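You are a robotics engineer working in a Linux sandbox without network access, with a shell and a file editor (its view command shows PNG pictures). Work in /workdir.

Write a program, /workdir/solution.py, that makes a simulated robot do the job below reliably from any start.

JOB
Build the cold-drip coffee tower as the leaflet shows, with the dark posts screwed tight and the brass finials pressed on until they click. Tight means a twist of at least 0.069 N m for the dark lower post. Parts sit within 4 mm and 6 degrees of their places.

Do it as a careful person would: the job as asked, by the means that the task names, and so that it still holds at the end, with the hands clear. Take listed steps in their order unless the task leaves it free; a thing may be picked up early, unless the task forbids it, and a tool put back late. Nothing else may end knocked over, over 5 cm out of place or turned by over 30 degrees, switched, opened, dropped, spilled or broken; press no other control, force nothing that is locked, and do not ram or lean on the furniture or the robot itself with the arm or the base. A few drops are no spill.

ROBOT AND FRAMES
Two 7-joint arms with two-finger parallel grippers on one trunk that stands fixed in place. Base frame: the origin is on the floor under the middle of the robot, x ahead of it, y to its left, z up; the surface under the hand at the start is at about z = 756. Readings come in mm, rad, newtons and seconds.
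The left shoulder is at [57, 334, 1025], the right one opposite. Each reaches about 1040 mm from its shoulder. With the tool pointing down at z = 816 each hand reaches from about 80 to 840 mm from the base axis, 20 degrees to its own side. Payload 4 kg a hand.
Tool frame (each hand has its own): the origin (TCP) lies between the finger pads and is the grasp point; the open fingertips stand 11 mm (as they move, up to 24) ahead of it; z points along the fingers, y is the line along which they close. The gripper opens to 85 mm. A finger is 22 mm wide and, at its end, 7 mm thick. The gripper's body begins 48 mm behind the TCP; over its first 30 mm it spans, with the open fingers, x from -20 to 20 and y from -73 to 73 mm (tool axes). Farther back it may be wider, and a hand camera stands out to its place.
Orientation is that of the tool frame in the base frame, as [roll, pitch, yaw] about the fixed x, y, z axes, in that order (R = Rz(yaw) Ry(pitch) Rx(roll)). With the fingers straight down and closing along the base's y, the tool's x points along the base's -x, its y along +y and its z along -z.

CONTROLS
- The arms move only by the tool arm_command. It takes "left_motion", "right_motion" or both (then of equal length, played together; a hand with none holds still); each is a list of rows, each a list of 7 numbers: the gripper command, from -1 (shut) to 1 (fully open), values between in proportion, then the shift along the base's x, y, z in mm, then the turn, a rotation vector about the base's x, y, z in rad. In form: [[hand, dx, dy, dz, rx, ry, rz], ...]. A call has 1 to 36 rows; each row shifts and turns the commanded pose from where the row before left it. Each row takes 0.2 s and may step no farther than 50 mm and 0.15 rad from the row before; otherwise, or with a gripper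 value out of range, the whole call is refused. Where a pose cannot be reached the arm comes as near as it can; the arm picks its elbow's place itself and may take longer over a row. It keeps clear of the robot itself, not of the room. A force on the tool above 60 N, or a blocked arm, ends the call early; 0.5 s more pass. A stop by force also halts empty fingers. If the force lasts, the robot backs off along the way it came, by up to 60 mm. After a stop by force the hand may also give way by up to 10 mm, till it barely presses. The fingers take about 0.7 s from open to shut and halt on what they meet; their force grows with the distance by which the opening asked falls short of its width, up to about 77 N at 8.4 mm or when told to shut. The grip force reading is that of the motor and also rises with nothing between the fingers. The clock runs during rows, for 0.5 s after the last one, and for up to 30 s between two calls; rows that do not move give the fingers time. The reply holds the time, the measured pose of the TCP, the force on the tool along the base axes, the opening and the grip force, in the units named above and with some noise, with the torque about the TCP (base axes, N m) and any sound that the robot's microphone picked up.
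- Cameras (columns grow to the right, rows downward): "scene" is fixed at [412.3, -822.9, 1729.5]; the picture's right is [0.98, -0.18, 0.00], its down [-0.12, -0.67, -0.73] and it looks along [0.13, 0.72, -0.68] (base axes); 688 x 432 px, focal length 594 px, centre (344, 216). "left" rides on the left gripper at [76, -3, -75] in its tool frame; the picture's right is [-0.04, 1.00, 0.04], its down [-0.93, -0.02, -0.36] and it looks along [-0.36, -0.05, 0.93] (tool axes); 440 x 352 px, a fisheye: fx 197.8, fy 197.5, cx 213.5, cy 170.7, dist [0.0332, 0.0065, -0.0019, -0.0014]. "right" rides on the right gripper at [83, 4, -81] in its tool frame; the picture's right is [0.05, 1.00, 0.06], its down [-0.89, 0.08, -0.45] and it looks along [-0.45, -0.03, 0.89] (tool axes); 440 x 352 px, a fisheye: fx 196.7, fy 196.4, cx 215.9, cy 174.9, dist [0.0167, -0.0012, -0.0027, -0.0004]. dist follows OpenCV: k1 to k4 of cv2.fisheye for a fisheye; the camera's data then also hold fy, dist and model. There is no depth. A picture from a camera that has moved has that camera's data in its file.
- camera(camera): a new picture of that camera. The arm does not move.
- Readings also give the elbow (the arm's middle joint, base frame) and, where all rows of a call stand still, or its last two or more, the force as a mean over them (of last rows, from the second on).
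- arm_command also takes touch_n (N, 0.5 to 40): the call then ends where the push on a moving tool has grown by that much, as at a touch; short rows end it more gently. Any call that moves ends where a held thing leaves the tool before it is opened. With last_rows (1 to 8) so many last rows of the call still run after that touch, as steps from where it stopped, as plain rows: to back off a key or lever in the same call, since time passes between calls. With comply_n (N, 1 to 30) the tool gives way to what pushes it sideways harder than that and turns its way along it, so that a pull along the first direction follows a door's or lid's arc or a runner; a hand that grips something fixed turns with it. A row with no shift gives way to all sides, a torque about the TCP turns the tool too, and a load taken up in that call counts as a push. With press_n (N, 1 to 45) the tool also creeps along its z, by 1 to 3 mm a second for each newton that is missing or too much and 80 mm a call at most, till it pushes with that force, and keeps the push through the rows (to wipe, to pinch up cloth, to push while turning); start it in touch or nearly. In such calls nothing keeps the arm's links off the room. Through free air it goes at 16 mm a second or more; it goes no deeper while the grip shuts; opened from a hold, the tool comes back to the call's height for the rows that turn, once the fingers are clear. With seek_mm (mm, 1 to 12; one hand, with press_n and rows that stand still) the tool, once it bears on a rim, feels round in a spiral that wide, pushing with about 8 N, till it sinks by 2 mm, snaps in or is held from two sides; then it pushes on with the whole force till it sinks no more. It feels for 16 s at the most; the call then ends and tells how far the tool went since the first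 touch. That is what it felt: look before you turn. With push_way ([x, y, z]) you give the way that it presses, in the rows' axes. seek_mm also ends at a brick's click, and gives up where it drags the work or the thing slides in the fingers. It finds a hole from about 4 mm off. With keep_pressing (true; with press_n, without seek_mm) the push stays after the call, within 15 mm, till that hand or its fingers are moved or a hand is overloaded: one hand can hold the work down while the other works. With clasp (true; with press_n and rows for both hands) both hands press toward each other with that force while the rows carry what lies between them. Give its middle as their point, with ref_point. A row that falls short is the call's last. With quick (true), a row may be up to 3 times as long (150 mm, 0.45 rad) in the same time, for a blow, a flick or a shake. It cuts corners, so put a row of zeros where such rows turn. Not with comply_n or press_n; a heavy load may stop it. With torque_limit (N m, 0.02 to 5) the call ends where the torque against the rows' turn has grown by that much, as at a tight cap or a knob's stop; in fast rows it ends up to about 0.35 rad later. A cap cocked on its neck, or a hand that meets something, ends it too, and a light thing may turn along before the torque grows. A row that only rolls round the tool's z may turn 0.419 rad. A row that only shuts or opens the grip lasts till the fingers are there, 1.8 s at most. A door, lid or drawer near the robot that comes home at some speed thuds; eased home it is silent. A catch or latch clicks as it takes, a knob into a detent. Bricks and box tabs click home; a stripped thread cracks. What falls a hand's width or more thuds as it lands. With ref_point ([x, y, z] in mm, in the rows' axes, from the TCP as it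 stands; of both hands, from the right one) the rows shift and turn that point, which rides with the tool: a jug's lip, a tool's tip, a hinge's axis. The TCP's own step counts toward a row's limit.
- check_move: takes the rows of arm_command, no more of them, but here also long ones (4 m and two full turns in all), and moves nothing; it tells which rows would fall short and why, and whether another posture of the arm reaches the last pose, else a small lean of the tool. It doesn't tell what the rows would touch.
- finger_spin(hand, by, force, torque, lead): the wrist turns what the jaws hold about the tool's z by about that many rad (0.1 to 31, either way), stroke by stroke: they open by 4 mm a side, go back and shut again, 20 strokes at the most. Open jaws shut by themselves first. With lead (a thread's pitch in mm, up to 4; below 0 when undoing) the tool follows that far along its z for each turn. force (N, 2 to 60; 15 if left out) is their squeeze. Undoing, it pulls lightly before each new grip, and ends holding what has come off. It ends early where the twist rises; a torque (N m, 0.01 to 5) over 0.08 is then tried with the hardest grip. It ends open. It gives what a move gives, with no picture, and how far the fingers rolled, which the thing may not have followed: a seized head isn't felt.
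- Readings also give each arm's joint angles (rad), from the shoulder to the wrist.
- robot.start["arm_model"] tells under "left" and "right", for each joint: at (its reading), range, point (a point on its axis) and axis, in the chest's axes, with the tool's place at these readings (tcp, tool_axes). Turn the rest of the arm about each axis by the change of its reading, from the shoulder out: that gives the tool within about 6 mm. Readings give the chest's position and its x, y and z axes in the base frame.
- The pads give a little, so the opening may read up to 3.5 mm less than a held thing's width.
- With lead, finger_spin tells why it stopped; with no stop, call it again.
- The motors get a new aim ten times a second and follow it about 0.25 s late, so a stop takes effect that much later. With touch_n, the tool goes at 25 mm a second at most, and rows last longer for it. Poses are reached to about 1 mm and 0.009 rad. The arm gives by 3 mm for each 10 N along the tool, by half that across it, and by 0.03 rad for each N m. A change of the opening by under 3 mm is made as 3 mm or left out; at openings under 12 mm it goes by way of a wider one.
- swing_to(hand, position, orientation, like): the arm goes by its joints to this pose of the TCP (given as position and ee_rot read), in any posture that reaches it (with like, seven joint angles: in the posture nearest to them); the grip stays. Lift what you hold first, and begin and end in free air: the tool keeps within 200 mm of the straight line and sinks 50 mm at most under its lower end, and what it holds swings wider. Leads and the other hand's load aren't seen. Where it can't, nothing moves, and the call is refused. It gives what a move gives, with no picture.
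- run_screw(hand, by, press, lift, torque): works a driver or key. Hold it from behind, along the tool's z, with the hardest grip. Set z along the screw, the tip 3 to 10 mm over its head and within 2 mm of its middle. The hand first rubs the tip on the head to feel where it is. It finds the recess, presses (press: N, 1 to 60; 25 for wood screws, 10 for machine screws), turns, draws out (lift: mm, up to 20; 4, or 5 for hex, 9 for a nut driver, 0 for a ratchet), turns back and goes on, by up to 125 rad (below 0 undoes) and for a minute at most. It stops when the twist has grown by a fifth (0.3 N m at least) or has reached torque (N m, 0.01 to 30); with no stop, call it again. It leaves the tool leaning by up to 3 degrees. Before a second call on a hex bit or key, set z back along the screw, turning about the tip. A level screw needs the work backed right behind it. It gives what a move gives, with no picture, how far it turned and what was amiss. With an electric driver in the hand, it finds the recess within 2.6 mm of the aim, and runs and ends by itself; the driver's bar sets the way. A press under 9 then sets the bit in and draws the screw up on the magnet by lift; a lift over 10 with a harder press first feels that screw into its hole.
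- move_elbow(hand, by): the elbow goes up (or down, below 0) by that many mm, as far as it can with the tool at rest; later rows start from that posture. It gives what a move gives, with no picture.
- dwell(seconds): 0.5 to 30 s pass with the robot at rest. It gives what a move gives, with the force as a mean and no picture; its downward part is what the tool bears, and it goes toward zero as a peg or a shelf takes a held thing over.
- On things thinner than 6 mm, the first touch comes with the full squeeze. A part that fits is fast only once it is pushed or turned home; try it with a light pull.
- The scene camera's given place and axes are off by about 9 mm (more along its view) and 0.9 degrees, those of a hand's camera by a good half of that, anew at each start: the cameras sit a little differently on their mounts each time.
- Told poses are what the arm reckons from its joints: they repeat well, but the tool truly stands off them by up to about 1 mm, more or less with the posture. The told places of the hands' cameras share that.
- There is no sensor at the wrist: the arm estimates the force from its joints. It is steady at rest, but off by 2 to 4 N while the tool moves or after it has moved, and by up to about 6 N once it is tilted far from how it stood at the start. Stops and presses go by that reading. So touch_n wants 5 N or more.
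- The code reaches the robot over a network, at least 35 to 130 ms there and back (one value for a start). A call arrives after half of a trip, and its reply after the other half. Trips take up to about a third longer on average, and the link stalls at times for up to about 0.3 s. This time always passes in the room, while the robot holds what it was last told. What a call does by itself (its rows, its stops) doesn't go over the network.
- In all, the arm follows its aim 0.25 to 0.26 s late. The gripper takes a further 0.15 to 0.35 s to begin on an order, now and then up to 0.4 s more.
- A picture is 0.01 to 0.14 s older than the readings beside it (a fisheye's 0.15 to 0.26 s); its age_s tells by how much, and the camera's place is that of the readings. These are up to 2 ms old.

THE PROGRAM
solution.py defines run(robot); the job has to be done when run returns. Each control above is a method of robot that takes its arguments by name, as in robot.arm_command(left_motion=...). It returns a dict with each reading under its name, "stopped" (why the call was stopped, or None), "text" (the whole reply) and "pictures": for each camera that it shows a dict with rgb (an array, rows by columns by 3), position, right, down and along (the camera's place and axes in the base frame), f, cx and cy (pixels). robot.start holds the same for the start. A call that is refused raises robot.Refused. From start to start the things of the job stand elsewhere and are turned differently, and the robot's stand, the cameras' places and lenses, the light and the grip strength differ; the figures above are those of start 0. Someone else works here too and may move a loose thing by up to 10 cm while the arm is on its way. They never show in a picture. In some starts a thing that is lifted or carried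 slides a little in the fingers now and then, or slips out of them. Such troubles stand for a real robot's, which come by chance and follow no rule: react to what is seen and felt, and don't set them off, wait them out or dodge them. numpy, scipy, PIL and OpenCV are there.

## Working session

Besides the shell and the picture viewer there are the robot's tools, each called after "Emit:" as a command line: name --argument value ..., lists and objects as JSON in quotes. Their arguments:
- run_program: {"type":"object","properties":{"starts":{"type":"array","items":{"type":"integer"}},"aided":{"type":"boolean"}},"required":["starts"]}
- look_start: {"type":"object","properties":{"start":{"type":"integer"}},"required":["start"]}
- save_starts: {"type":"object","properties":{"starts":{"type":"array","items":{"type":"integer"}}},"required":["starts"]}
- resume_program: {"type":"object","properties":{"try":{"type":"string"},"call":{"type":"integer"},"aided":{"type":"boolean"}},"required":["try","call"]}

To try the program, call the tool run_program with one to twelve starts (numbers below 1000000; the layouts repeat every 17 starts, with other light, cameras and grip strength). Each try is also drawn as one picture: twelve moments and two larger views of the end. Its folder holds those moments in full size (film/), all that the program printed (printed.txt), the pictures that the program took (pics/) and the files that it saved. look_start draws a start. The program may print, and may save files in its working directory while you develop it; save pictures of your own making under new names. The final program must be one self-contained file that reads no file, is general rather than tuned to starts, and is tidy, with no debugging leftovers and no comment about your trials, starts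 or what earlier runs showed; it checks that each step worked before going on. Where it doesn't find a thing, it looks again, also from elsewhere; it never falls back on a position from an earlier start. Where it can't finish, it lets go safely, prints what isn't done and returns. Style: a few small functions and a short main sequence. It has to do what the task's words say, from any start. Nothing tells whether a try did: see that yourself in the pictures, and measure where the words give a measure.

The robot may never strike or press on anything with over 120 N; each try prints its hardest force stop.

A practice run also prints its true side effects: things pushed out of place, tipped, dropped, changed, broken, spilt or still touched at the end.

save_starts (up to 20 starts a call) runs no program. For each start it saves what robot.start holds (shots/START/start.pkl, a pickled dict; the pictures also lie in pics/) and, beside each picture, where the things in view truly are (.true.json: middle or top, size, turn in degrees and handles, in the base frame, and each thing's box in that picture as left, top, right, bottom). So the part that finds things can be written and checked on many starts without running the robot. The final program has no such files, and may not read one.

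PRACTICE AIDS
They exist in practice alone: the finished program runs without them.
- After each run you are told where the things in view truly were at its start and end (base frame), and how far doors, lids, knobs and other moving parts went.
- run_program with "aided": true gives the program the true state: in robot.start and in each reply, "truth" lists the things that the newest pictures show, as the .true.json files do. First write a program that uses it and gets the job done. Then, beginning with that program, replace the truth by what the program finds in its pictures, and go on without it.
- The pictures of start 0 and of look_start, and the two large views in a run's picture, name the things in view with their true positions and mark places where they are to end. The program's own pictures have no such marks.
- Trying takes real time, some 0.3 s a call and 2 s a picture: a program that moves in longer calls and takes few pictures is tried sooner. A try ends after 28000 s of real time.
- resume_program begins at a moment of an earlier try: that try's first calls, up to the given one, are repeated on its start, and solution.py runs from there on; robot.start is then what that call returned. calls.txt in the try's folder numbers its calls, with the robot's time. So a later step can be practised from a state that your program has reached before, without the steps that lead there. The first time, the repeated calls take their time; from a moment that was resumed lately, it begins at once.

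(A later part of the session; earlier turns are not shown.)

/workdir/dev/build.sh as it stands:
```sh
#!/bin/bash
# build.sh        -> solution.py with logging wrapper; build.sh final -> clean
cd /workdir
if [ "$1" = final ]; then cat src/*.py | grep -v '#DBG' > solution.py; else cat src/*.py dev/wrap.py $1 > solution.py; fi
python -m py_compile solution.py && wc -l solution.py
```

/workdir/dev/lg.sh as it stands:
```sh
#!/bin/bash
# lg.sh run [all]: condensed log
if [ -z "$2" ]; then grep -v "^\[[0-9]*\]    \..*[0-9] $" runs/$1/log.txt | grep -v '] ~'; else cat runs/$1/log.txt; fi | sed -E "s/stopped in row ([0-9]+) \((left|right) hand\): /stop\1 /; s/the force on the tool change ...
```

```bash
cd /workdir && dev/build.sh && cat dev/t2.py dev/common.py
```

```text
1472 solution.py
from common import *
class Rb: pass
def log(*a, quiet=False):
    if not quiet: print(*[round(float(x), 2) if isinstance(x, (float, np.floating)) else x for x in a])
import common; common.log=log; common.truth_error=lambda p: ''
def bench10(s, search=True):
    V,T,tr,P=load10(s); r=Rb(); r.start=pickle.load(open(f'/workdir/shots/{s}/start.pkl','rb'))
    B=Bench(r); B.home=find_base(V); origin,R=B.home.foot,B.home.R; points=np.vstack(list(P.values()))
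    u, v, z = ((points - origin) @ R).T
    B.table = origin[2] + np.median(z[(np.hypot(u, v) < 500) & (abs(z + 12) < 7)])
    B.fixed = [Box(origin, R, *BOARD * B.home.scale), leaflet_box(points[(np.hypot(u, v) < 600) & (u > 150) & (abs(z - 185) < 165)])]
    B.built=[B.home,*studs(B.home)]
    if search: B.search(V,origin+40*X,(340,500))
    return B,V,T,tr
if __name__=='__main__':
  for s in map(int,sys.argv[1:]):
    t0=time.time(); B,V,T,tr=bench10(s); out=[]
    for p in B.loose:
        e=min([t['centre']-p.middle for t in tr if KIND[t['name']]==p.kind]+[np.full(3,999)],key=np.linalg.norm)
        if np.linalg.norm(e)>2.5 or not p.upright: out.append(f'{p.kind} '+(f'{np.hypot(*e[:2]):.1f},{e[2]:.1f}' if np.linalg.norm(e)<15 else '-')+f' t{np.degrees(np.arccos(min(1,p.axis[2]))):.0f}')
    print(s,len(B.loose),round(B.table-B.home.foot[2],1),' | '.join(out),round(time.time()-t0))
    pickle.dump(dict(base=B.home.__dict__,table=B.table,fixed=[f.__dict__ for f in B.fixed],loose=[p.__dict__ for p in B.loose]),open(f'/workdir/runs/010_start{s}/bench.pkl','wb'))
def cached(s, views=True):
    V,T,tr,P=load10(s) if views else ([],0,0,0); r=Rb(); r.start=pickle.load(open(f'/workdir/shots/{s}/start.pkl','rb')); D=pickle.load(open(f'/workdir/runs/010_start{s}/bench.pkl','rb'))
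    B=Bench(r); B.home=Part(**D['base']); B.table=D['table']; B.loose=[Part(**p) for p in D['loose']]; B.built=[B.home,*studs(B.home)]
    B.risers=[p.foot for p in B.loose if p.kind=='shelf']
    for f in D['fixed']: b=Box.__new__(Box); b.__dict__=f; B.fixed.append(b)
    for v in V: v.classify(B.home.at(grid(np.arange(-110, 190, 15), np.arange(-350, 400, 15), [0])))
    return B,V,T,tr
import sys, glob, pickle, time, json
sys.path.insert(0, '/workdir/dev')
for f in sorted(glob.glob('/workdir/src/*.py')): exec(compile(open(f).read(), f, 'exec'))
np.set_printoptions(suppress=True, precision=2, linewidth=160)
KIND = {'tower base': 'base', 'pale upper post': 'pale post', 'dark lower post': 'dark post', 'round shelf': 'shelf', 'small glass carafe': 'carafe', 'china funnel': 'funnel',
        'glass brew chamber': 'chamber', 'lift-out filter': 'filter', 'glass water globe': 'globe', 'globe lid': 'lid', 'brass finial': 'finial'}
def mkview(p, err=np.zeros(6)):
    r, s = p['r'], p['side']
    v = View(p, (np.array(r[s + '_position']), Rotation.from_euler('xyz', r[s + '_ee_rot']).as_matrix()), r[s + '_width'], err); v.side = s
    return v
def true_parts(truth):
    s = [t for t in truth if t['name'] == 'tower base'][0]['size'][0] / 170
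    return [Part(KIND[t['name']], np.array([*t['centre'][:2], t['foot_top_z'][0]]), turn(UP * np.radians(t['yaw'] + 90)), s) for t in truth if t['tilt'] == 0 and t['name'] in KIND]
def draw(v, parts, k=2, box=None, col=(0, 255, 0)):
    im = cv2.resize(v.picture['rgb'], None, fx=k, fy=k, interpolation=cv2.INTER_CUBIC)
    for p in parts:
        for u in v.project(p.outline(v.eye)[0]):
            x, y = np.round((u + .5) * k - .5).astype(int)
            if 0 <= x < im.shape[1] and 0 <= y < im.shape[0]: im[y, x] = col
    if box is not None:
        c = (v.project(box[0]) * k).astype(int); h = box[1]
        im = np.pad(im, ((2000, 2000), (2000, 2000), (0, 0)))[2000 + c[1] - h:2000 + c[1] + h, 2000 + c[0] - h:2000 + c[0] + h]
    return im[::-1, ::-1].copy()
def sheet(ims, n, name='/workdir/dev/a.png'):
    ims = list(ims) + [0 * ims[0]] * (-len(ims) % n)
    cv2.imwrite(name, np.vstack([np.hstack(ims[i:i + n]) for i in range(0, len(ims), n)])[:, :, ::-1])
def load9(s):
    D = pickle.load(open(f'/workdir/runs/009_start{s}/pics.pkl', 'rb')); E = pickle.load(open('/workdir/dev/cal9.pkl', 'rb'))
    V = []
    for p in D['pics']:
        v = mkview(p, E[s, p['side']])
        if all(np.linalg.norm(v.eye - w.eye) > 10 for w in V): V.append(v)
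    return V, true_parts(D['start']['truth']), D['start']['truth']
S10 = [5, 8, 9, 10, 11, 12, 13, 14, 15, 16]
def load10(s):
    import os
    D = pickle.load(open(f'/workdir/runs/010_start{s}/pics.pkl', 'rb')); V = []
    for p in D['pics']:
        v = View(p['picture'], p['tool'], p['opening'], np.zeros(6)); v.side = p['side']; V.append(v)
    f = f'/workdir/runs/010_start{s}/cal.pkl'
    if not os.path.exists(f):
        E = {}; P = {}
        for side in ('left', 'right'):
            E[side], pairs = calibrate([v for v in V if v.side == side]); P[side] = triangulate(pairs)
        pickle.dump((E, P), open(f, 'wb'))
    E, P = pickle.load(open(f, 'rb'))
    for v in V: v.correct(E[v.side])
    return V, true_parts(D['truth']), D['truth'], P
```

Emit:
run_program --starts '[0,3,9,12]' --aided true

```text
start 0: the program ran to its end; ended at 1880 s after 592 calls; force stops 0; side effects: none; picture: runs/015_start0/film.png
truly, at the start (base frame, mm): tower base middle [593.0, 133.0, 786.0], turned -78.0 degrees; pale upper post middle [604.0, -50.0, 835.0], turned -129.0 degrees; pale upper post middle [626.0, -118.0, 835.0], turned 119.0 degrees; pale upper post middle [631.0, -172.0, 835.0], turned -73.0 degrees; round shelf middle [645.0, 338.0, 785.0], turned -78.0 degrees; round shelf middle [459.0, 419.0, 785.0], turned 155.0 degrees; small glass carafe middle [467.0, 268.0, 809.0], turned -78.0 degrees; china funnel middle [761.0, -85.0, 781.0], turned -117.0 degrees; glass brew chamber middle [709.0, 203.0, 810.0], turned -100.0 degrees; lift-out filter middle [770.0, -18.0, 817.0], turned 135.0 degrees; glass water globe middle [646.0, 499.0, 815.0], turned -78.0 degrees; globe lid middle [670.0, -66.0, 783.0], turned -101.0 degrees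; dark lower post middle [543.0, -53.0, 843.0], turned 112.0 degrees; brass finial middle [829.0, -139.0, 780.0], turned 96.0 degrees; dark lower post middle [535.0, -127.0, 843.0], turned 48.0 degrees; brass finial middle [685.0, -143.0, 780.0], turned -178.0 degrees
truly, at the end (base frame, mm): tower base middle [593.0, 133.0, 786.0], turned -78.0 degrees; pale upper post middle [549.0, 182.0, 978.0], turned -107.0 degrees; pale upper post middle [573.0, 70.0, 978.0], turned -139.0 degrees; pale upper post middle [657.0, 146.0, 978.0], turned -40.0 degrees; round shelf middle [593.0, 133.0, 906.0], turned -78.0 degrees; round shelf middle [592.0, 133.0, 1030.0], turned -78.0 degrees; small glass carafe middle [593.0, 132.0, 830.0], turned -5.0 degrees; glass brew chamber middle [592.0, 132.0, 935.0], turned -90.0 degrees; lift-out filter middle [593.0, 133.0, 946.0], turned 157.0 degrees; glass water globe middle [593.0, 133.0, 1065.0], turned -65.0 degrees; globe lid middle [593.0, 133.0, 1119.0], turned -89.0 degrees; dark lower post middle [573.0, 70.0, 865.0], turned -87.0 degrees; brass finial middle [657.0, 146.0, 1048.0], turned 97.0 degrees; dark lower post middle [549.0, 182.0, 865.0], turned -99.0 degrees; brass finial middle [549.0, 182.0, 1048.0], turned 164.0 degrees; dark lower post middle [657.0, 146.0, 865.0], turned 14.0 degrees

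start 3: the program ran to its end; ended at 772 s after 156 calls; force stops 0; side effects: none; picture: runs/015_start3/film.png
truly, at the start (base frame, mm): tower base middle [495.0, 94.0, 774.0], turned -89.0 degrees; pale upper post middle [470.0, -88.0, 821.0], turned -81.0 degrees; pale upper post middle [450.0, -125.0, 821.0], turned -139.0 degrees; pale upper post middle [494.0, -175.0, 821.0], turned 0.0 degrees; round shelf middle [584.0, 277.0, 773.0], turned -89.0 degrees; round shelf middle [438.0, 372.0, 773.0], turned -59.0 degrees; small glass carafe middle [402.0, 246.0, 796.0], turned -89.0 degrees; china funnel middle [517.0, -249.0, 769.0], turned 24.0 degrees; glass brew chamber middle [640.0, 71.0, 797.0], turned -170.0 degrees; lift-out filter middle [419.0, -238.0, 803.0], turned -58.0 degrees; glass water globe middle [617.0, 429.0, 802.0], turned -89.0 degrees; globe lid middle [647.0, -177.0, 771.0], turned -110.0 degrees; dark lower post middle [397.0, -70.0, 829.0], turned -89.0 degrees; brass finial middle [363.0, -206.0, 769.0], turned -83.0 degrees; dark lower post middle [401.0, -105.0, 829.0], turned 11.0 degrees; brass finial middle [477.0, -276.0, 769.0], turned -4.0 degrees
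truly, at the end (base frame, mm): tower base middle [505.0, 91.0, 774.0], turned -105.0 degrees; pale upper post middle [470.0, -88.0, 821.0], turned -81.0 degrees; pale upper post middle [450.0, -125.0, 821.0], turned -139.0 degrees; pale upper post middle [494.0, -175.0, 821.0], turned 0.0 degrees; round shelf middle [584.0, 277.0, 773.0], turned -89.0 degrees; round shelf middle [438.0, 372.0, 773.0], turned -59.0 degrees; small glass carafe middle [402.0, 246.0, 796.0], turned -89.0 degrees; china funnel middle [517.0, -249.0, 769.0], turned 24.0 degrees; glass brew chamber middle [640.0, 71.0, 797.0], turned -170.0 degrees; lift-out filter middle [419.0, -238.0, 803.0], turned -58.0 degrees; glass water globe middle [617.0, 429.0, 802.0], turned -89.0 degrees; globe lid middle [647.0, -177.0, 771.0], turned -110.0 degrees; dark lower post middle [460.0, 46.0, 850.0], turned 85.0 degrees; brass finial middle [363.0, -206.0, 769.0], turned -83.0 degrees; dark lower post middle [468.0, 154.0, 850.0], turned -91.0 degrees; brass finial middle [477.0, -276.0, 769.0], turned -4.0 degrees
Not done: dark post, dark post, carafe, funnel, shelf, chamber, filter, pale post, pale post, pale post, shelf, finial, finial, finial, globe, lid. Stopped at the first of these: the arm fell short.

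start 9: the program ran to its end; ended at 1828 s after 572 calls; force stops 0; side effects: none; picture: runs/015_start9/film.png
truly, at the start (base frame, mm): tower base middle [615.0, 54.0, 786.0], turned -85.0 degrees; pale upper post middle [605.0, -133.0, 834.0], turned -92.0 degrees; pale upper post middle [621.0, -183.0, 834.0], turned -77.0 degrees; pale upper post middle [590.0, -239.0, 834.0], turned 175.0 degrees; round shelf middle [689.0, 243.0, 785.0], turned -85.0 degrees; round shelf middle [526.0, 349.0, 785.0], turned -127.0 degrees; small glass carafe middle [511.0, 198.0, 808.0], turned -85.0 degrees; china funnel middle [805.0, -147.0, 781.0], turned 120.0 degrees; glass brew chamber middle [838.0, -65.0, 801.0], turned 86.0 degrees; lift-out filter middle [661.0, -155.0, 816.0], turned -7.0 degrees; glass water globe middle [711.0, 397.0, 814.0], turned -85.0 degrees; globe lid middle [743.0, -279.0, 783.0], turned 36.0 degrees; dark lower post middle [531.0, -131.0, 842.0], turned -90.0 degrees; brass finial middle [713.0, -219.0, 781.0], turned -94.0 degrees; dark lower post middle [520.0, -185.0, 842.0], turned 86.0 degrees; brass finial middle [726.0, -113.0, 781.0], turned 61.0 degrees
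truly, at the end (base frame, mm): tower base middle [614.0, 67.0, 786.0], turned -151.0 degrees; round shelf middle [614.0, 67.0, 902.0], turned -151.0 degrees; round shelf middle [615.0, 67.0, 1022.0], turned 89.0 degrees; small glass carafe middle [614.0, 67.0, 829.0], turned 19.0 degrees; glass brew chamber middle [613.0, 68.0, 930.0], turned 171.0 degrees; glass water globe middle [615.0, 67.0, 1055.0], turned -87.0 degrees; globe lid middle [616.0, 68.0, 1107.0], turned 14.0 degrees; brass finial middle [645.0, 11.0, 1039.0], turned 17.0 degrees; dark lower post middle [551.0, 68.0, 863.0], turned -179.0 degrees; brass finial middle [647.0, 121.0, 1039.0], turned 30.0 degrees; dark lower post middle [645.0, 11.0, 863.0], turned -156.0 degrees; brass finial middle [551.0, 68.0, 1039.0], turned -48.0 degrees

start 12: the program ran to its end; ended at 856 s after 176 calls; force stops 0; side effects: none; picture: runs/015_start12/film.png
truly, at the start (base frame, mm): tower base middle [625.0, 98.0, 793.0], turned -88.0 degrees; pale upper post middle [579.0, -71.0, 843.0], turned -118.0 degrees; pale upper post middle [617.0, -122.0, 843.0], turned -129.0 degrees; pale upper post middle [599.0, -198.0, 843.0], turned 137.0 degrees; round shelf middle [712.0, 291.0, 792.0], turned -88.0 degrees; round shelf middle [559.0, 397.0, 792.0], turned -117.0 degrees; small glass carafe middle [524.0, 254.0, 816.0], turned -88.0 degrees; china funnel middle [765.0, -128.0, 788.0], turned -120.0 degrees; glass brew chamber middle [771.0, 69.0, 818.0], turned -95.0 degrees; lift-out filter middle [855.0, -182.0, 812.0], turned -34.0 degrees; glass water globe middle [743.0, 451.0, 823.0], turned -88.0 degrees; globe lid middle [690.0, -141.0, 790.0], turned 158.0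 degrees; dark lower post middle [539.0, -80.0, 851.0], turned 21.0 degrees; brass finial middle [667.0, -265.0, 788.0], turned 168.0 degrees; dark lower post middle [536.0, -145.0, 851.0], turned 145.0 degrees; brass finial middle [553.0, -280.0, 788.0], turned 156.0 degrees
truly, at the end (base frame, mm): tower base middle [636.0, 92.0, 793.0], turned -104.0 degrees; pale upper post middle [579.0, -71.0, 843.0], turned -118.0 degrees; pale upper post middle [618.0, -122.0, 843.0], turned -129.0 degrees; pale upper post middle [599.0, -198.0, 843.0], turned 137.0 degrees; round shelf middle [713.0, 291.0, 792.0], turned -88.0 degrees; round shelf middle [559.0, 397.0, 792.0], turned -117.0 degrees; small glass carafe middle [524.0, 254.0, 816.0], turned -88.0 degrees; china funnel middle [765.0, -128.0, 788.0], turned -120.0 degrees; glass brew chamber middle [712.0, -45.0, 818.0], turned -105.0 degrees; lift-out filter middle [855.0, -182.0, 812.0], turned -34.0 degrees; glass water globe middle [744.0, 451.0, 823.0], turned -88.0 degrees; globe lid middle [690.0, -141.0, 790.0], turned 158.0 degrees; dark lower post middle [539.0, -80.0, 851.0], turned 21.0 degrees; brass finial middle [667.0, -265.0, 788.0], turned 168.0 degrees; dark lower post middle [599.0, 158.0, 873.0], turned -127.0 degrees; brass finial middle [553.0, -280.0, 788.0], turned 156.0 degrees
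Not done: dark post, dark post, carafe, funnel, shelf, chamber, filter, pale post, pale post, pale post, shelf, finial, finial, finial, globe, lid. Stopped at the first of these: the arm fell short.
```

```bash
cd /workdir; dev/lg.sh 015_start3 all | sed -n '60,200p' | cut -c1-230 | head -130
```

```text
[60] . r 18r g30 {touch_n: 8} t199 [397.6 -70.2 861.9] F [ 0.1 0. -0.5] w 29.5 0.1 
[61] . r 1r g10 t200 [397.5 -70.3 861.9] F [ 0. 0. -0.5] w 16.9 65.3 
[62] load [ 1.4 0.2 -2.3] [-0.2 -2.1 -0.4] 0.29 T[ 0.6 -0.1 0.6]t1
[63] . r 11r g10 t203 [ 397.7 -70.7 1027.4] F [-0.1 1.7 -3.6] w 16.9 64.6 
[64] . r 12r g10 t206 [465. 38.2 910.8] F [ 0.3 0.5 -2. ] w 16.9 64.7 
[65] load [ 4. 0.2 -4.4] [-0.2 -1.4 -0.2] 0.44 T[0.1 0.3 0.7]
[65] SLID T[-1.1 4.1 -3.7]
[65] seat [-0.3 -0.2 -0. ] -0.04 0.71 T[0.1 0.4 0.6]
[66] . r 3r g10 t208 [463.2 42.7 895.5] F [ 0.5 -0.4 -2. ] w 16.9 64.3 
[67] . r 15r g10 {touch_n: 7} t210 [462.8 42.5 886. ] F [ 1.9 -1.9 -0.9] w 16.9 64.7 ["stop10 TOUCH"]
[67] gap [-0.1 -0.4 3.4]
[68] . r 1r g30 t212 [463.5 42.6 886. ] F [ 2.5 -0.7 -2.2] w 29.9 0.0 
[69] . r 8r g30 t214 [463.7 42.4 967. ] F [-0.2 1. -0.9] w 29.9 0.0 
[70] . r 5r g30 t216 [495.4 94.1 970. ] F [-0.8 0.1 -4.1] w 29.9 0.1 
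[72] . r 16r g30 t220 [495.5 94.1 969.8] F [-0.4 0.6 -0.2] w 29.9 0.1 
[74] . r 16r g30 t224 [495.6 94.4 970.1] F [ 1.8 -0.3 -2.5] w 29.9 0.1 
[75] tower [-1.1 2.6 -0. ] -1.07 0.71 T[-0.2 0.5 0.6]
[75] placed [-0.1 -0.1 -0.8] [-0.1 0.1] 0.89 0.6 T[ 0.4 -0.3 -0.6]
[76] . r 20r g29 t229 [462.6 41.3 916.9] F [-0.2 2.6 0.7] w 29.9 0.0 
[77] . r 8r g29 {touch_n: 8} t231 [462.6 42.3 886.5] F [ 0. 1. -1.1] w 29.9 0.0 
[78] . r 1r g9 t233 [462.6 42.2 886.9] F [ 0. 1. -1.1] w 17.3 63.6 
[79] . finger r {by: 31} t295 [462.4 41.7 885.4] F [ 0.8 0.4 -2.5] w 25.2 0.0 [fingers rolled: 15.882, strokes: 6]
[80] . finger r {by: 31} t336 [462.4 40.2 885.3] F [-0.7 1.8 -1.9] w 25.2 0.0 [fingers rolled: 5.62, strokes: 4, stopped: the twist at the wrist rose to the torque asked for]
[81] . finger r {by: 0.3} t349 [462.1 40. 885.5] F [ 0.2 0.9 -1. ] w 25.2 0.0 [fingers rolled: 0.035, strokes: 2, stopped: the twist at the wrist rose to the torque asked for]
[82] . finger r {by: 0.3} t362 [460.2 39.4 886. ] F [-0.2 -0.7 -2.8] w 25.2 0.0 [fingers rolled: 0.035, strokes: 2, stopped: the twist at the wrist rose to the torque asked for]
[83] . finger r {by: 0.3} t376 [459.5 39.8 886.3] F [ 0. 1.4 -2.2] w 25.2 0.1 [fingers rolled: 0.035, strokes: 2, stopped: the twist at the wrist rose to the torque asked for]
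[84] . r 1r g38 t377 [459.5 39.8 886.3] F [ 0. 1.3 -2.2] w 38.2 0.0 
[85] . r 8r g38 t379 [459.6 39.1 956.5] F [ 1.7 0.2 -2.7] w 38.2 0.2 
[86] . r 5r g38 t381 [494.5 96.1 966. ] F [ 0.3 1.5 -1.1] w 38.2 0.1 
[88] . r 16r g38 t385 [495. 96.3 966.6] F [ 0.4 -0.5 -2.9] w 38.2 0.0 
[90] . r 16r g38 t389 [494.8 96.8 966.6] F [ 0. 0. -2.2] w 38.2 0.0 
[91] tower [ 1. 1.5 -0. ] -3.98 0.32 T[ 9.8 -7.1 0.6]
[91] placed [-0.1 0.2 -0.4] [0. 0.2] 0.62 0.61 T[ 0.1 -0.1 0.4]
[92] . r 25r g38 t396 [ 340.2 -540.7 1180.3] F [ 1.8 -0.8 -1.4] w 38.2 0.0 
[93] . l 26r g85 t402 [ 399.6 -105.7 933.2] F [-2. 2.2 -1.9] w 85.3 0.0 
[95] . l 16r g85 t406 [ 400. -105.8 933.3] F [-1.8 2.1 -0.5] w 85.3 0.0 
[97] . l 16r g85 t410 [ 399.8 -106. 933.3] F [ 0.8 2.2 -2.1] w 85.3 0.1 
[98] ~ revisit pale post [ 0.2 0.6 -0. ] 0.66 T[-0.2 -0.9 0.6]
[98] ~ revisit finial [ 0. -0.4 -0. ] 0.63 T[0.2 0.1 0.6]
[98] ~ revisit dark post [ 0.5 0.4 -0. ] 0.67 T?
[98] ~ revisit dark post [-0. 0.5 -0. ] 0.63 T[ 0.6 -0.3 0.6]
[98] ~ revisit pale post [ 0.1 0.7 -0. ] 0.6 T[ 0.2 -0.8 0.6]
[98] ~ revisit pale post [ 0.2 0.9 -0. ] 0.61 T[-0.3 -0.8 0.6]
[98] == dark post left 0.14 tilt 0.0 [ 400.4 -104.7 756.4] [467.9 154.6 781.6]
[99] . l 17r g30 t416 [ 399.8 -104. 930.7] F [-0.5 1.6 -1.5] w 29.5 0.1 
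[100] seen [-0.1 -0.3 0. ] 0.53 T[ 0.6 -0. 0.6]
[101] . l 18r g30 {touch_n: 8} t420 [ 399.5 -104.5 862.3] F [-1.7 2.7 1.7] w 29.5 0.1 
[102] . l 1r g10 t422 [ 399.8 -104.6 861.5] F [-1.8 2.9 0.4] w 17.3 63.2 
[103] load [-0.9 0.2 1.3] [ 0.2 0.4 -0.1] 0.54 T[-0.2 0.1 0.6]
[104] . l 11r g10 t425 [ 399.7 -103.9 1026.8] F [ 0.7 4. -0.6] w 17.3 62.9 
[105] . l 19r g10 t429 [468.4 155.3 910.6] F [-1. 1.4 -2.1] w 17.3 62.8 
[106] load [ 1.2 0.2 -1.2] [ 0.1 0. -0. ] 0.45 T[-0.2 -0.7 0.5]
[106] seat [-0.1 0.8 0. ] 0.0 0.38 T[ 9.8 -7.8 0.6]
[107] . l 3r g10 t431 [467.5 156. 899.4] F [-0.5 2.3 0.6] w 17.3 62.6 
[108] . l 15r g10 {touch_n: 7} t435 [468.4 155.8 882.7] F [-0.8 -0.4 -0.7] w 17.3 62.9 ["stop15 TOUCH"]
[108] gap [ 0.3 -0.2 -4. ]
[109] . l 1r g30 t436 [468.4 155.8 882.7] F [-0.6 -0.3 -0.6] w 30.2 0.1 
[110] . l 8r g30 t438 [468.1 156. 963.1] F [-0.9 2.8 -1.7] w 30.2 0.1 
[111] . move_e l {by: 150} t440 [468.2 155.7 962.6] F [-2.3 1.6 -0.3] w 30.2 0.2 
[112] . l 6r g30 t442 [494.9 98.4 970.2] F [-2.1 3.4 0.8] w 30.2 0.0 
[114] . l 16r g30 t446 [495.1 98.4 970.5] F [-1.7 1.2 -2.5] w 30.2 0.0 
[116] . l 16r g30 t450 [494.6 98.4 970.5] F [-3.1 2.5 2.1] w 30.2 0.1 
[117] tower [-0. 0.1 -0. ] -0.0 0.33 T[ 9.8 -7.2 0.6]
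[117] placed [ 0.2 0.3 -4. ] [-0.2 -0.4] 4.14 0.54 T[ 1.1 0.3 -3.6]
[118] . l 18r g29 t455 [467.3 155.5 917.3] F [-2.5 2.6 -0.1] w 30.2 0.1 
[119] . l 8r g29 {touch_n: 8} t457 [467.3 155.5 888. ] F [-2.9 1.5 -1. ] w 30.2 0.1 
[120] . l 1r g9 t459 [467.3 155.5 888. ] F [-2.8 1.4 -1. ] w 17.3 63.0 
[121] . finger l {by: 31} t522 [465.1 155.5 888.1] F [-0.9 0.9 0.1] w 25.2 0.0 [fingers rolled: 16.406, strokes: 6]
[122] . finger l {by: 31} t594 [466.5 155.4 889. ] F [-1. 1. -1.7] w 25.2 0.0 [fingers rolled: 15.708, strokes: 6]
[123] . finger l {by: 31} t666 [467. 154. 889.9] F [-1.6 2.7 -1. ] w 25.2 0.0 [fingers rolled: 15.708, strokes: 6]
[124] . finger l {by: 31} t738 [468.7 155.1 892.3] F [-1.7 1.6 -0.2] w 25.2 0.1 [fingers rolled: 15.533, strokes: 6]
[124] SETBACK it does not take the thread
[125] . l 1r g38 t740 [468.7 155.1 892.3] F [-1.7 1.6 -0.2] w 38.2 0.1 
[126] . l 8r g38 t742 [468.8 155.6 952.6] F [-3. 2.1 -3.4] w 38.2 0.0 
[127] . move_e l {by: 150} t743 [468.8 155.4 952.3] F [-3.1 2.4 -1.9] w 38.2 0.1 
[128] . l 7r g38 t745 [486.4 116.5 961. ] F [-2.6 1.3 -1.6] w 38.2 0.1 
[128] SETBACK the arm fell short
[129] . l 1r g51 t746 [486.4 116.5 961.3] F [-2.6 1.2 -1.5] w 51.1 0.0 
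[130] . l 2r g51 t747 [486.4 116.5 961.2] F [-2.6 1.3 -1.4] w 51.1 0.0 
[131] . move_e l {by: 150} t748 [486.4 116.5 961.3] F [-2.6 1.3 -1.6] w 51.1 0.1 
[132] . l 4r g51 t749 [485.4 115.2 961.1] F [-1.3 1.7 0.4] w 51.1 0.1 
[132] SETBACK the arm fell short
[133] . l 1r g64 t750 [485.5 115.3 961.1] F [-1.2 1.6 0.4] w 64.1 0.1 
[134] . l 2r g64 t751 [485.5 115.3 961.1] F [-1.3 1.7 0.4] w 64.1 0.0 
[135] . move_e l {by: 150} t752 [485.5 115.2 961.1] F [-1.1 1.7 0.3] w 64.1 0.0 
[136] . l 4r g64 t753 [485.5 115.3 961.2] F [-0.7 1.9 0.2] w 64.1 0.0 
[136] SETBACK the arm fell short
[137] . l 1r g77 t754 [484.5 115.1 961.4] F [-1.2 2.1 0.3] w 77.0 0.0 
[138] . l 2r g77 t755 [484.5 115.2 961.3] F [-1.2 2. 0.3] w 77.0 0.0 
[139] . move_e l {by: 150} t756 [484.5 115.2 961.3] F [-1.2 2. 0.4] w 77.0 0.0 
[140] . l 4r g77 t757 [484.8 114.2 961.3] F [-1. 2.3 0.4] w 77.0 0.0 
[140] SETBACK the arm fell short
[141] . l 1r g85 t758 [484.7 114.2 961.4] F [ 0.2 1.3 -0.9] w 85.3 0.1 
[142] . l 2r g85 t759 [484.7 114.2 961.3] F [ 0.3 1.2 -0.8] w 85.3 0.0 
[143] . move_e l {by: 150} t760 [484.7 114.2 961.4] F [ 0.2 1.3 -0.8] w 85.3 0.0 
[144] . l 4r g85 t761 [483.9 113.6 961. ] F [-2.4 2.5 -0.4] w 85.3 0.0 
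[144] SETBACK the arm fell short
[145] . l 1r g85 t762 [483.9 113.6 961.3] F [-2.4 2.6 -0.3] w 85.3 0.0 
[146] . l 2r g85 t763 [483.9 113.5 961.3] F [-2.3 2.6 -0.3] w 85.3 0.0 
[147] . move_e l {by: 150} t764 [483.9 113.5 961.3] F [-2.4 2.6 -0.5] w 85.3 0.1 
[148] . l 4r g85 t765 [483.1 112.5 961.2] F [-0.9 2.1 -0.5] w 85.3 0.0 
[148] SETBACK the arm fell short
[149] . l 1r g85 t766 [483.1 112.5 961.3] F [-1. 2.4 -0.6] w 85.3 0.2 
[150] . l 2r g85 t766 [483.1 112.6 961.3] F [-0.9 2.3 -0.5] w 85.3 0.0 
[151] . move_e l {by: 150} t767 [483.1 112.5 961.3] F [-1. 2.3 -0.5] w 85.3 0.1 
[152] . l 4r g85 t768 [483.1 112.5 961.3] F [-0.9 1.8 -0.3] w 85.3 0.1 
[152] SETBACK the arm fell short
[153] . l 1r g85 t769 [483.1 112.5 961.3] F [-0.8 1.8 -0.2] w 85.3 0.1 
[154] . l 2r g85 t770 [483.1 112.5 961.3] F [-0.8 1.8 -0.3] w 85.3 0.0 
[155] . move_e l {by: 150} t771 [483.1 112.5 961.3] F [-0.8 1.8 -0.2] w 85.3 0.1 
[156] . l 19r g85 t772 [481. 114.2 962.4] F [-1.5 1.8 -0.8] w 85.3 0.0 
[156] cpu 79.84
```

```bash
cd /workdir && grep -E "^\[(9[23]|99|10[45]|11[0-2]|118|12[4-9]|13[12])\]    " runs/015_start3/log.txt | sed -E 's/ +/ /g' | cut -c1-200; grep -n -E "^ *(127|128|132)[ :.]" runs/015_start3/calls.txt | cut -c1-400; echo; grep -B6 -m1 "fell short" runs/015_start12/log.txt | sed -E 's/ +/ /g' | cut -c1-220; ls runs | tail -12
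```

```text
[92] . arm_co r 25r g38 t396 [ 340.2 -540.7 1180.3] F [ 1.8 -0.8 -1.4] w 38.2 0.0 q3 0.22 
[93] . arm_co l 26r g85 t402 [ 399.6 -105.7 933.2] F [-2. 2.2 -1.9] w 85.3 0.0 q3 -0.29 
[99] . arm_co l 17r g30 t416 [ 399.8 -104. 930.7] F [-0.5 1.6 -1.5] w 29.5 0.1 q3 -0.76 
[104] . arm_co l 11r g10 t425 [ 399.7 -103.9 1026.8] F [ 0.7 4. -0.6] w 17.3 62.9 q3 -0.79 
[105] . arm_co l 19r g10 t429 [468.4 155.3 910.6] F [-1. 1.4 -2.1] w 17.3 62.8 q3 -1.1 
[110] . arm_co l 8r g30 t438 [468.1 156. 963.1] F [-0.9 2.8 -1.7] w 30.2 0.1 q3 -1.14 
[111] . move_e l {'by': 150} t440 [468.2 155.7 962.6] F [-2.3 1.6 -0.3] w 30.2 0.2 q3 -0.56 
[112] . arm_co l 6r g30 t442 [494.9 98.4 970.2] F [-2.1 3.4 0.8] w 30.2 0.0 q3 -0.67 
[118] . arm_co l 18r g29 t455 [467.3 155.5 917.3] F [-2.5 2.6 -0.1] w 30.2 0.1 q3 -0.12 
[124] . finger l {'by': 31} t738 [468.7 155.1 892.3] F [-1.7 1.6 -0.2] w 25.2 0.1 q3 -1.11 ['fingers rolled: 15.533', 'strokes: 6']
[125] . arm_co l 1r g38 t740 [468.7 155.1 892.3] F [-1.7 1.6 -0.2] w 38.2 0.1 q3 -1.11 
[126] . arm_co l 8r g38 t742 [468.8 155.6 952.6] F [-3. 2.1 -3.4] w 38.2 0.0 q3 -1.29 
[127] . move_e l {'by': 150} t743 [468.8 155.4 952.3] F [-3.1 2.4 -1.9] w 38.2 0.1 q3 -1.19 
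[128] . arm_co l 7r g38 t745 [486.4 116.5 961. ] F [-2.6 1.3 -1.6] w 38.2 0.1 q3 -2.04 
[129] . arm_co l 1r g51 t746 [486.4 116.5 961.3] F [-2.6 1.2 -1.5] w 51.1 0.0 q3 -2.04 
[131] . move_e l {'by': 150} t748 [486.4 116.5 961.3] F [-2.6 1.3 -1.6] w 51.1 0.1 q3 -2.04 
[132] . arm_co l 4r g51 t749 [485.4 115.2 961.1] F [-1.3 1.7 0.4] w 51.1 0.1 q3 -2.04 
127:127 742.8 s move_elbow
128:128 744.7 s arm_command
132:132 748.8 s arm_command

[144] . finger l {'by': 31} t823 [600.2 158.5 912.4] F [-0.2 2.2 0.6] w 25.8 0.0 q3 -0.79 ['fingers rolled: 15.708', 'strokes: 6']
[144] SETBACK it does not take the thread
[145] . arm_co l 1r g39 t824 [600.2 158.5 912.4] F [0. 2.1 0.5] w 38.8 0.0 q3 -0.79 
[146] . arm_co l 8r g39 t827 [599.5 158.6 982.3] F [ 0.3 0.6 -1. ] w 38.8 0.1 q3 -0.81 
[147] . move_e l {'by': 150} t828 [599.4 158.6 982. ] F [ 0.5 -0.1 1.8] w 38.8 0.1 q3 -0.37 
[148] . arm_co l 11r g39 t831 [611.9 130.8 986. ] F [0.7 1. 0.9] w 38.8 0.1 q3 -1.95 
[148] SETBACK the arm fell short
010_start5
010_start8
010_start9
011_start13
011_start15
012_start15
013_start15
014_start15
015_start0
015_start12
015_start3
015_start9
```

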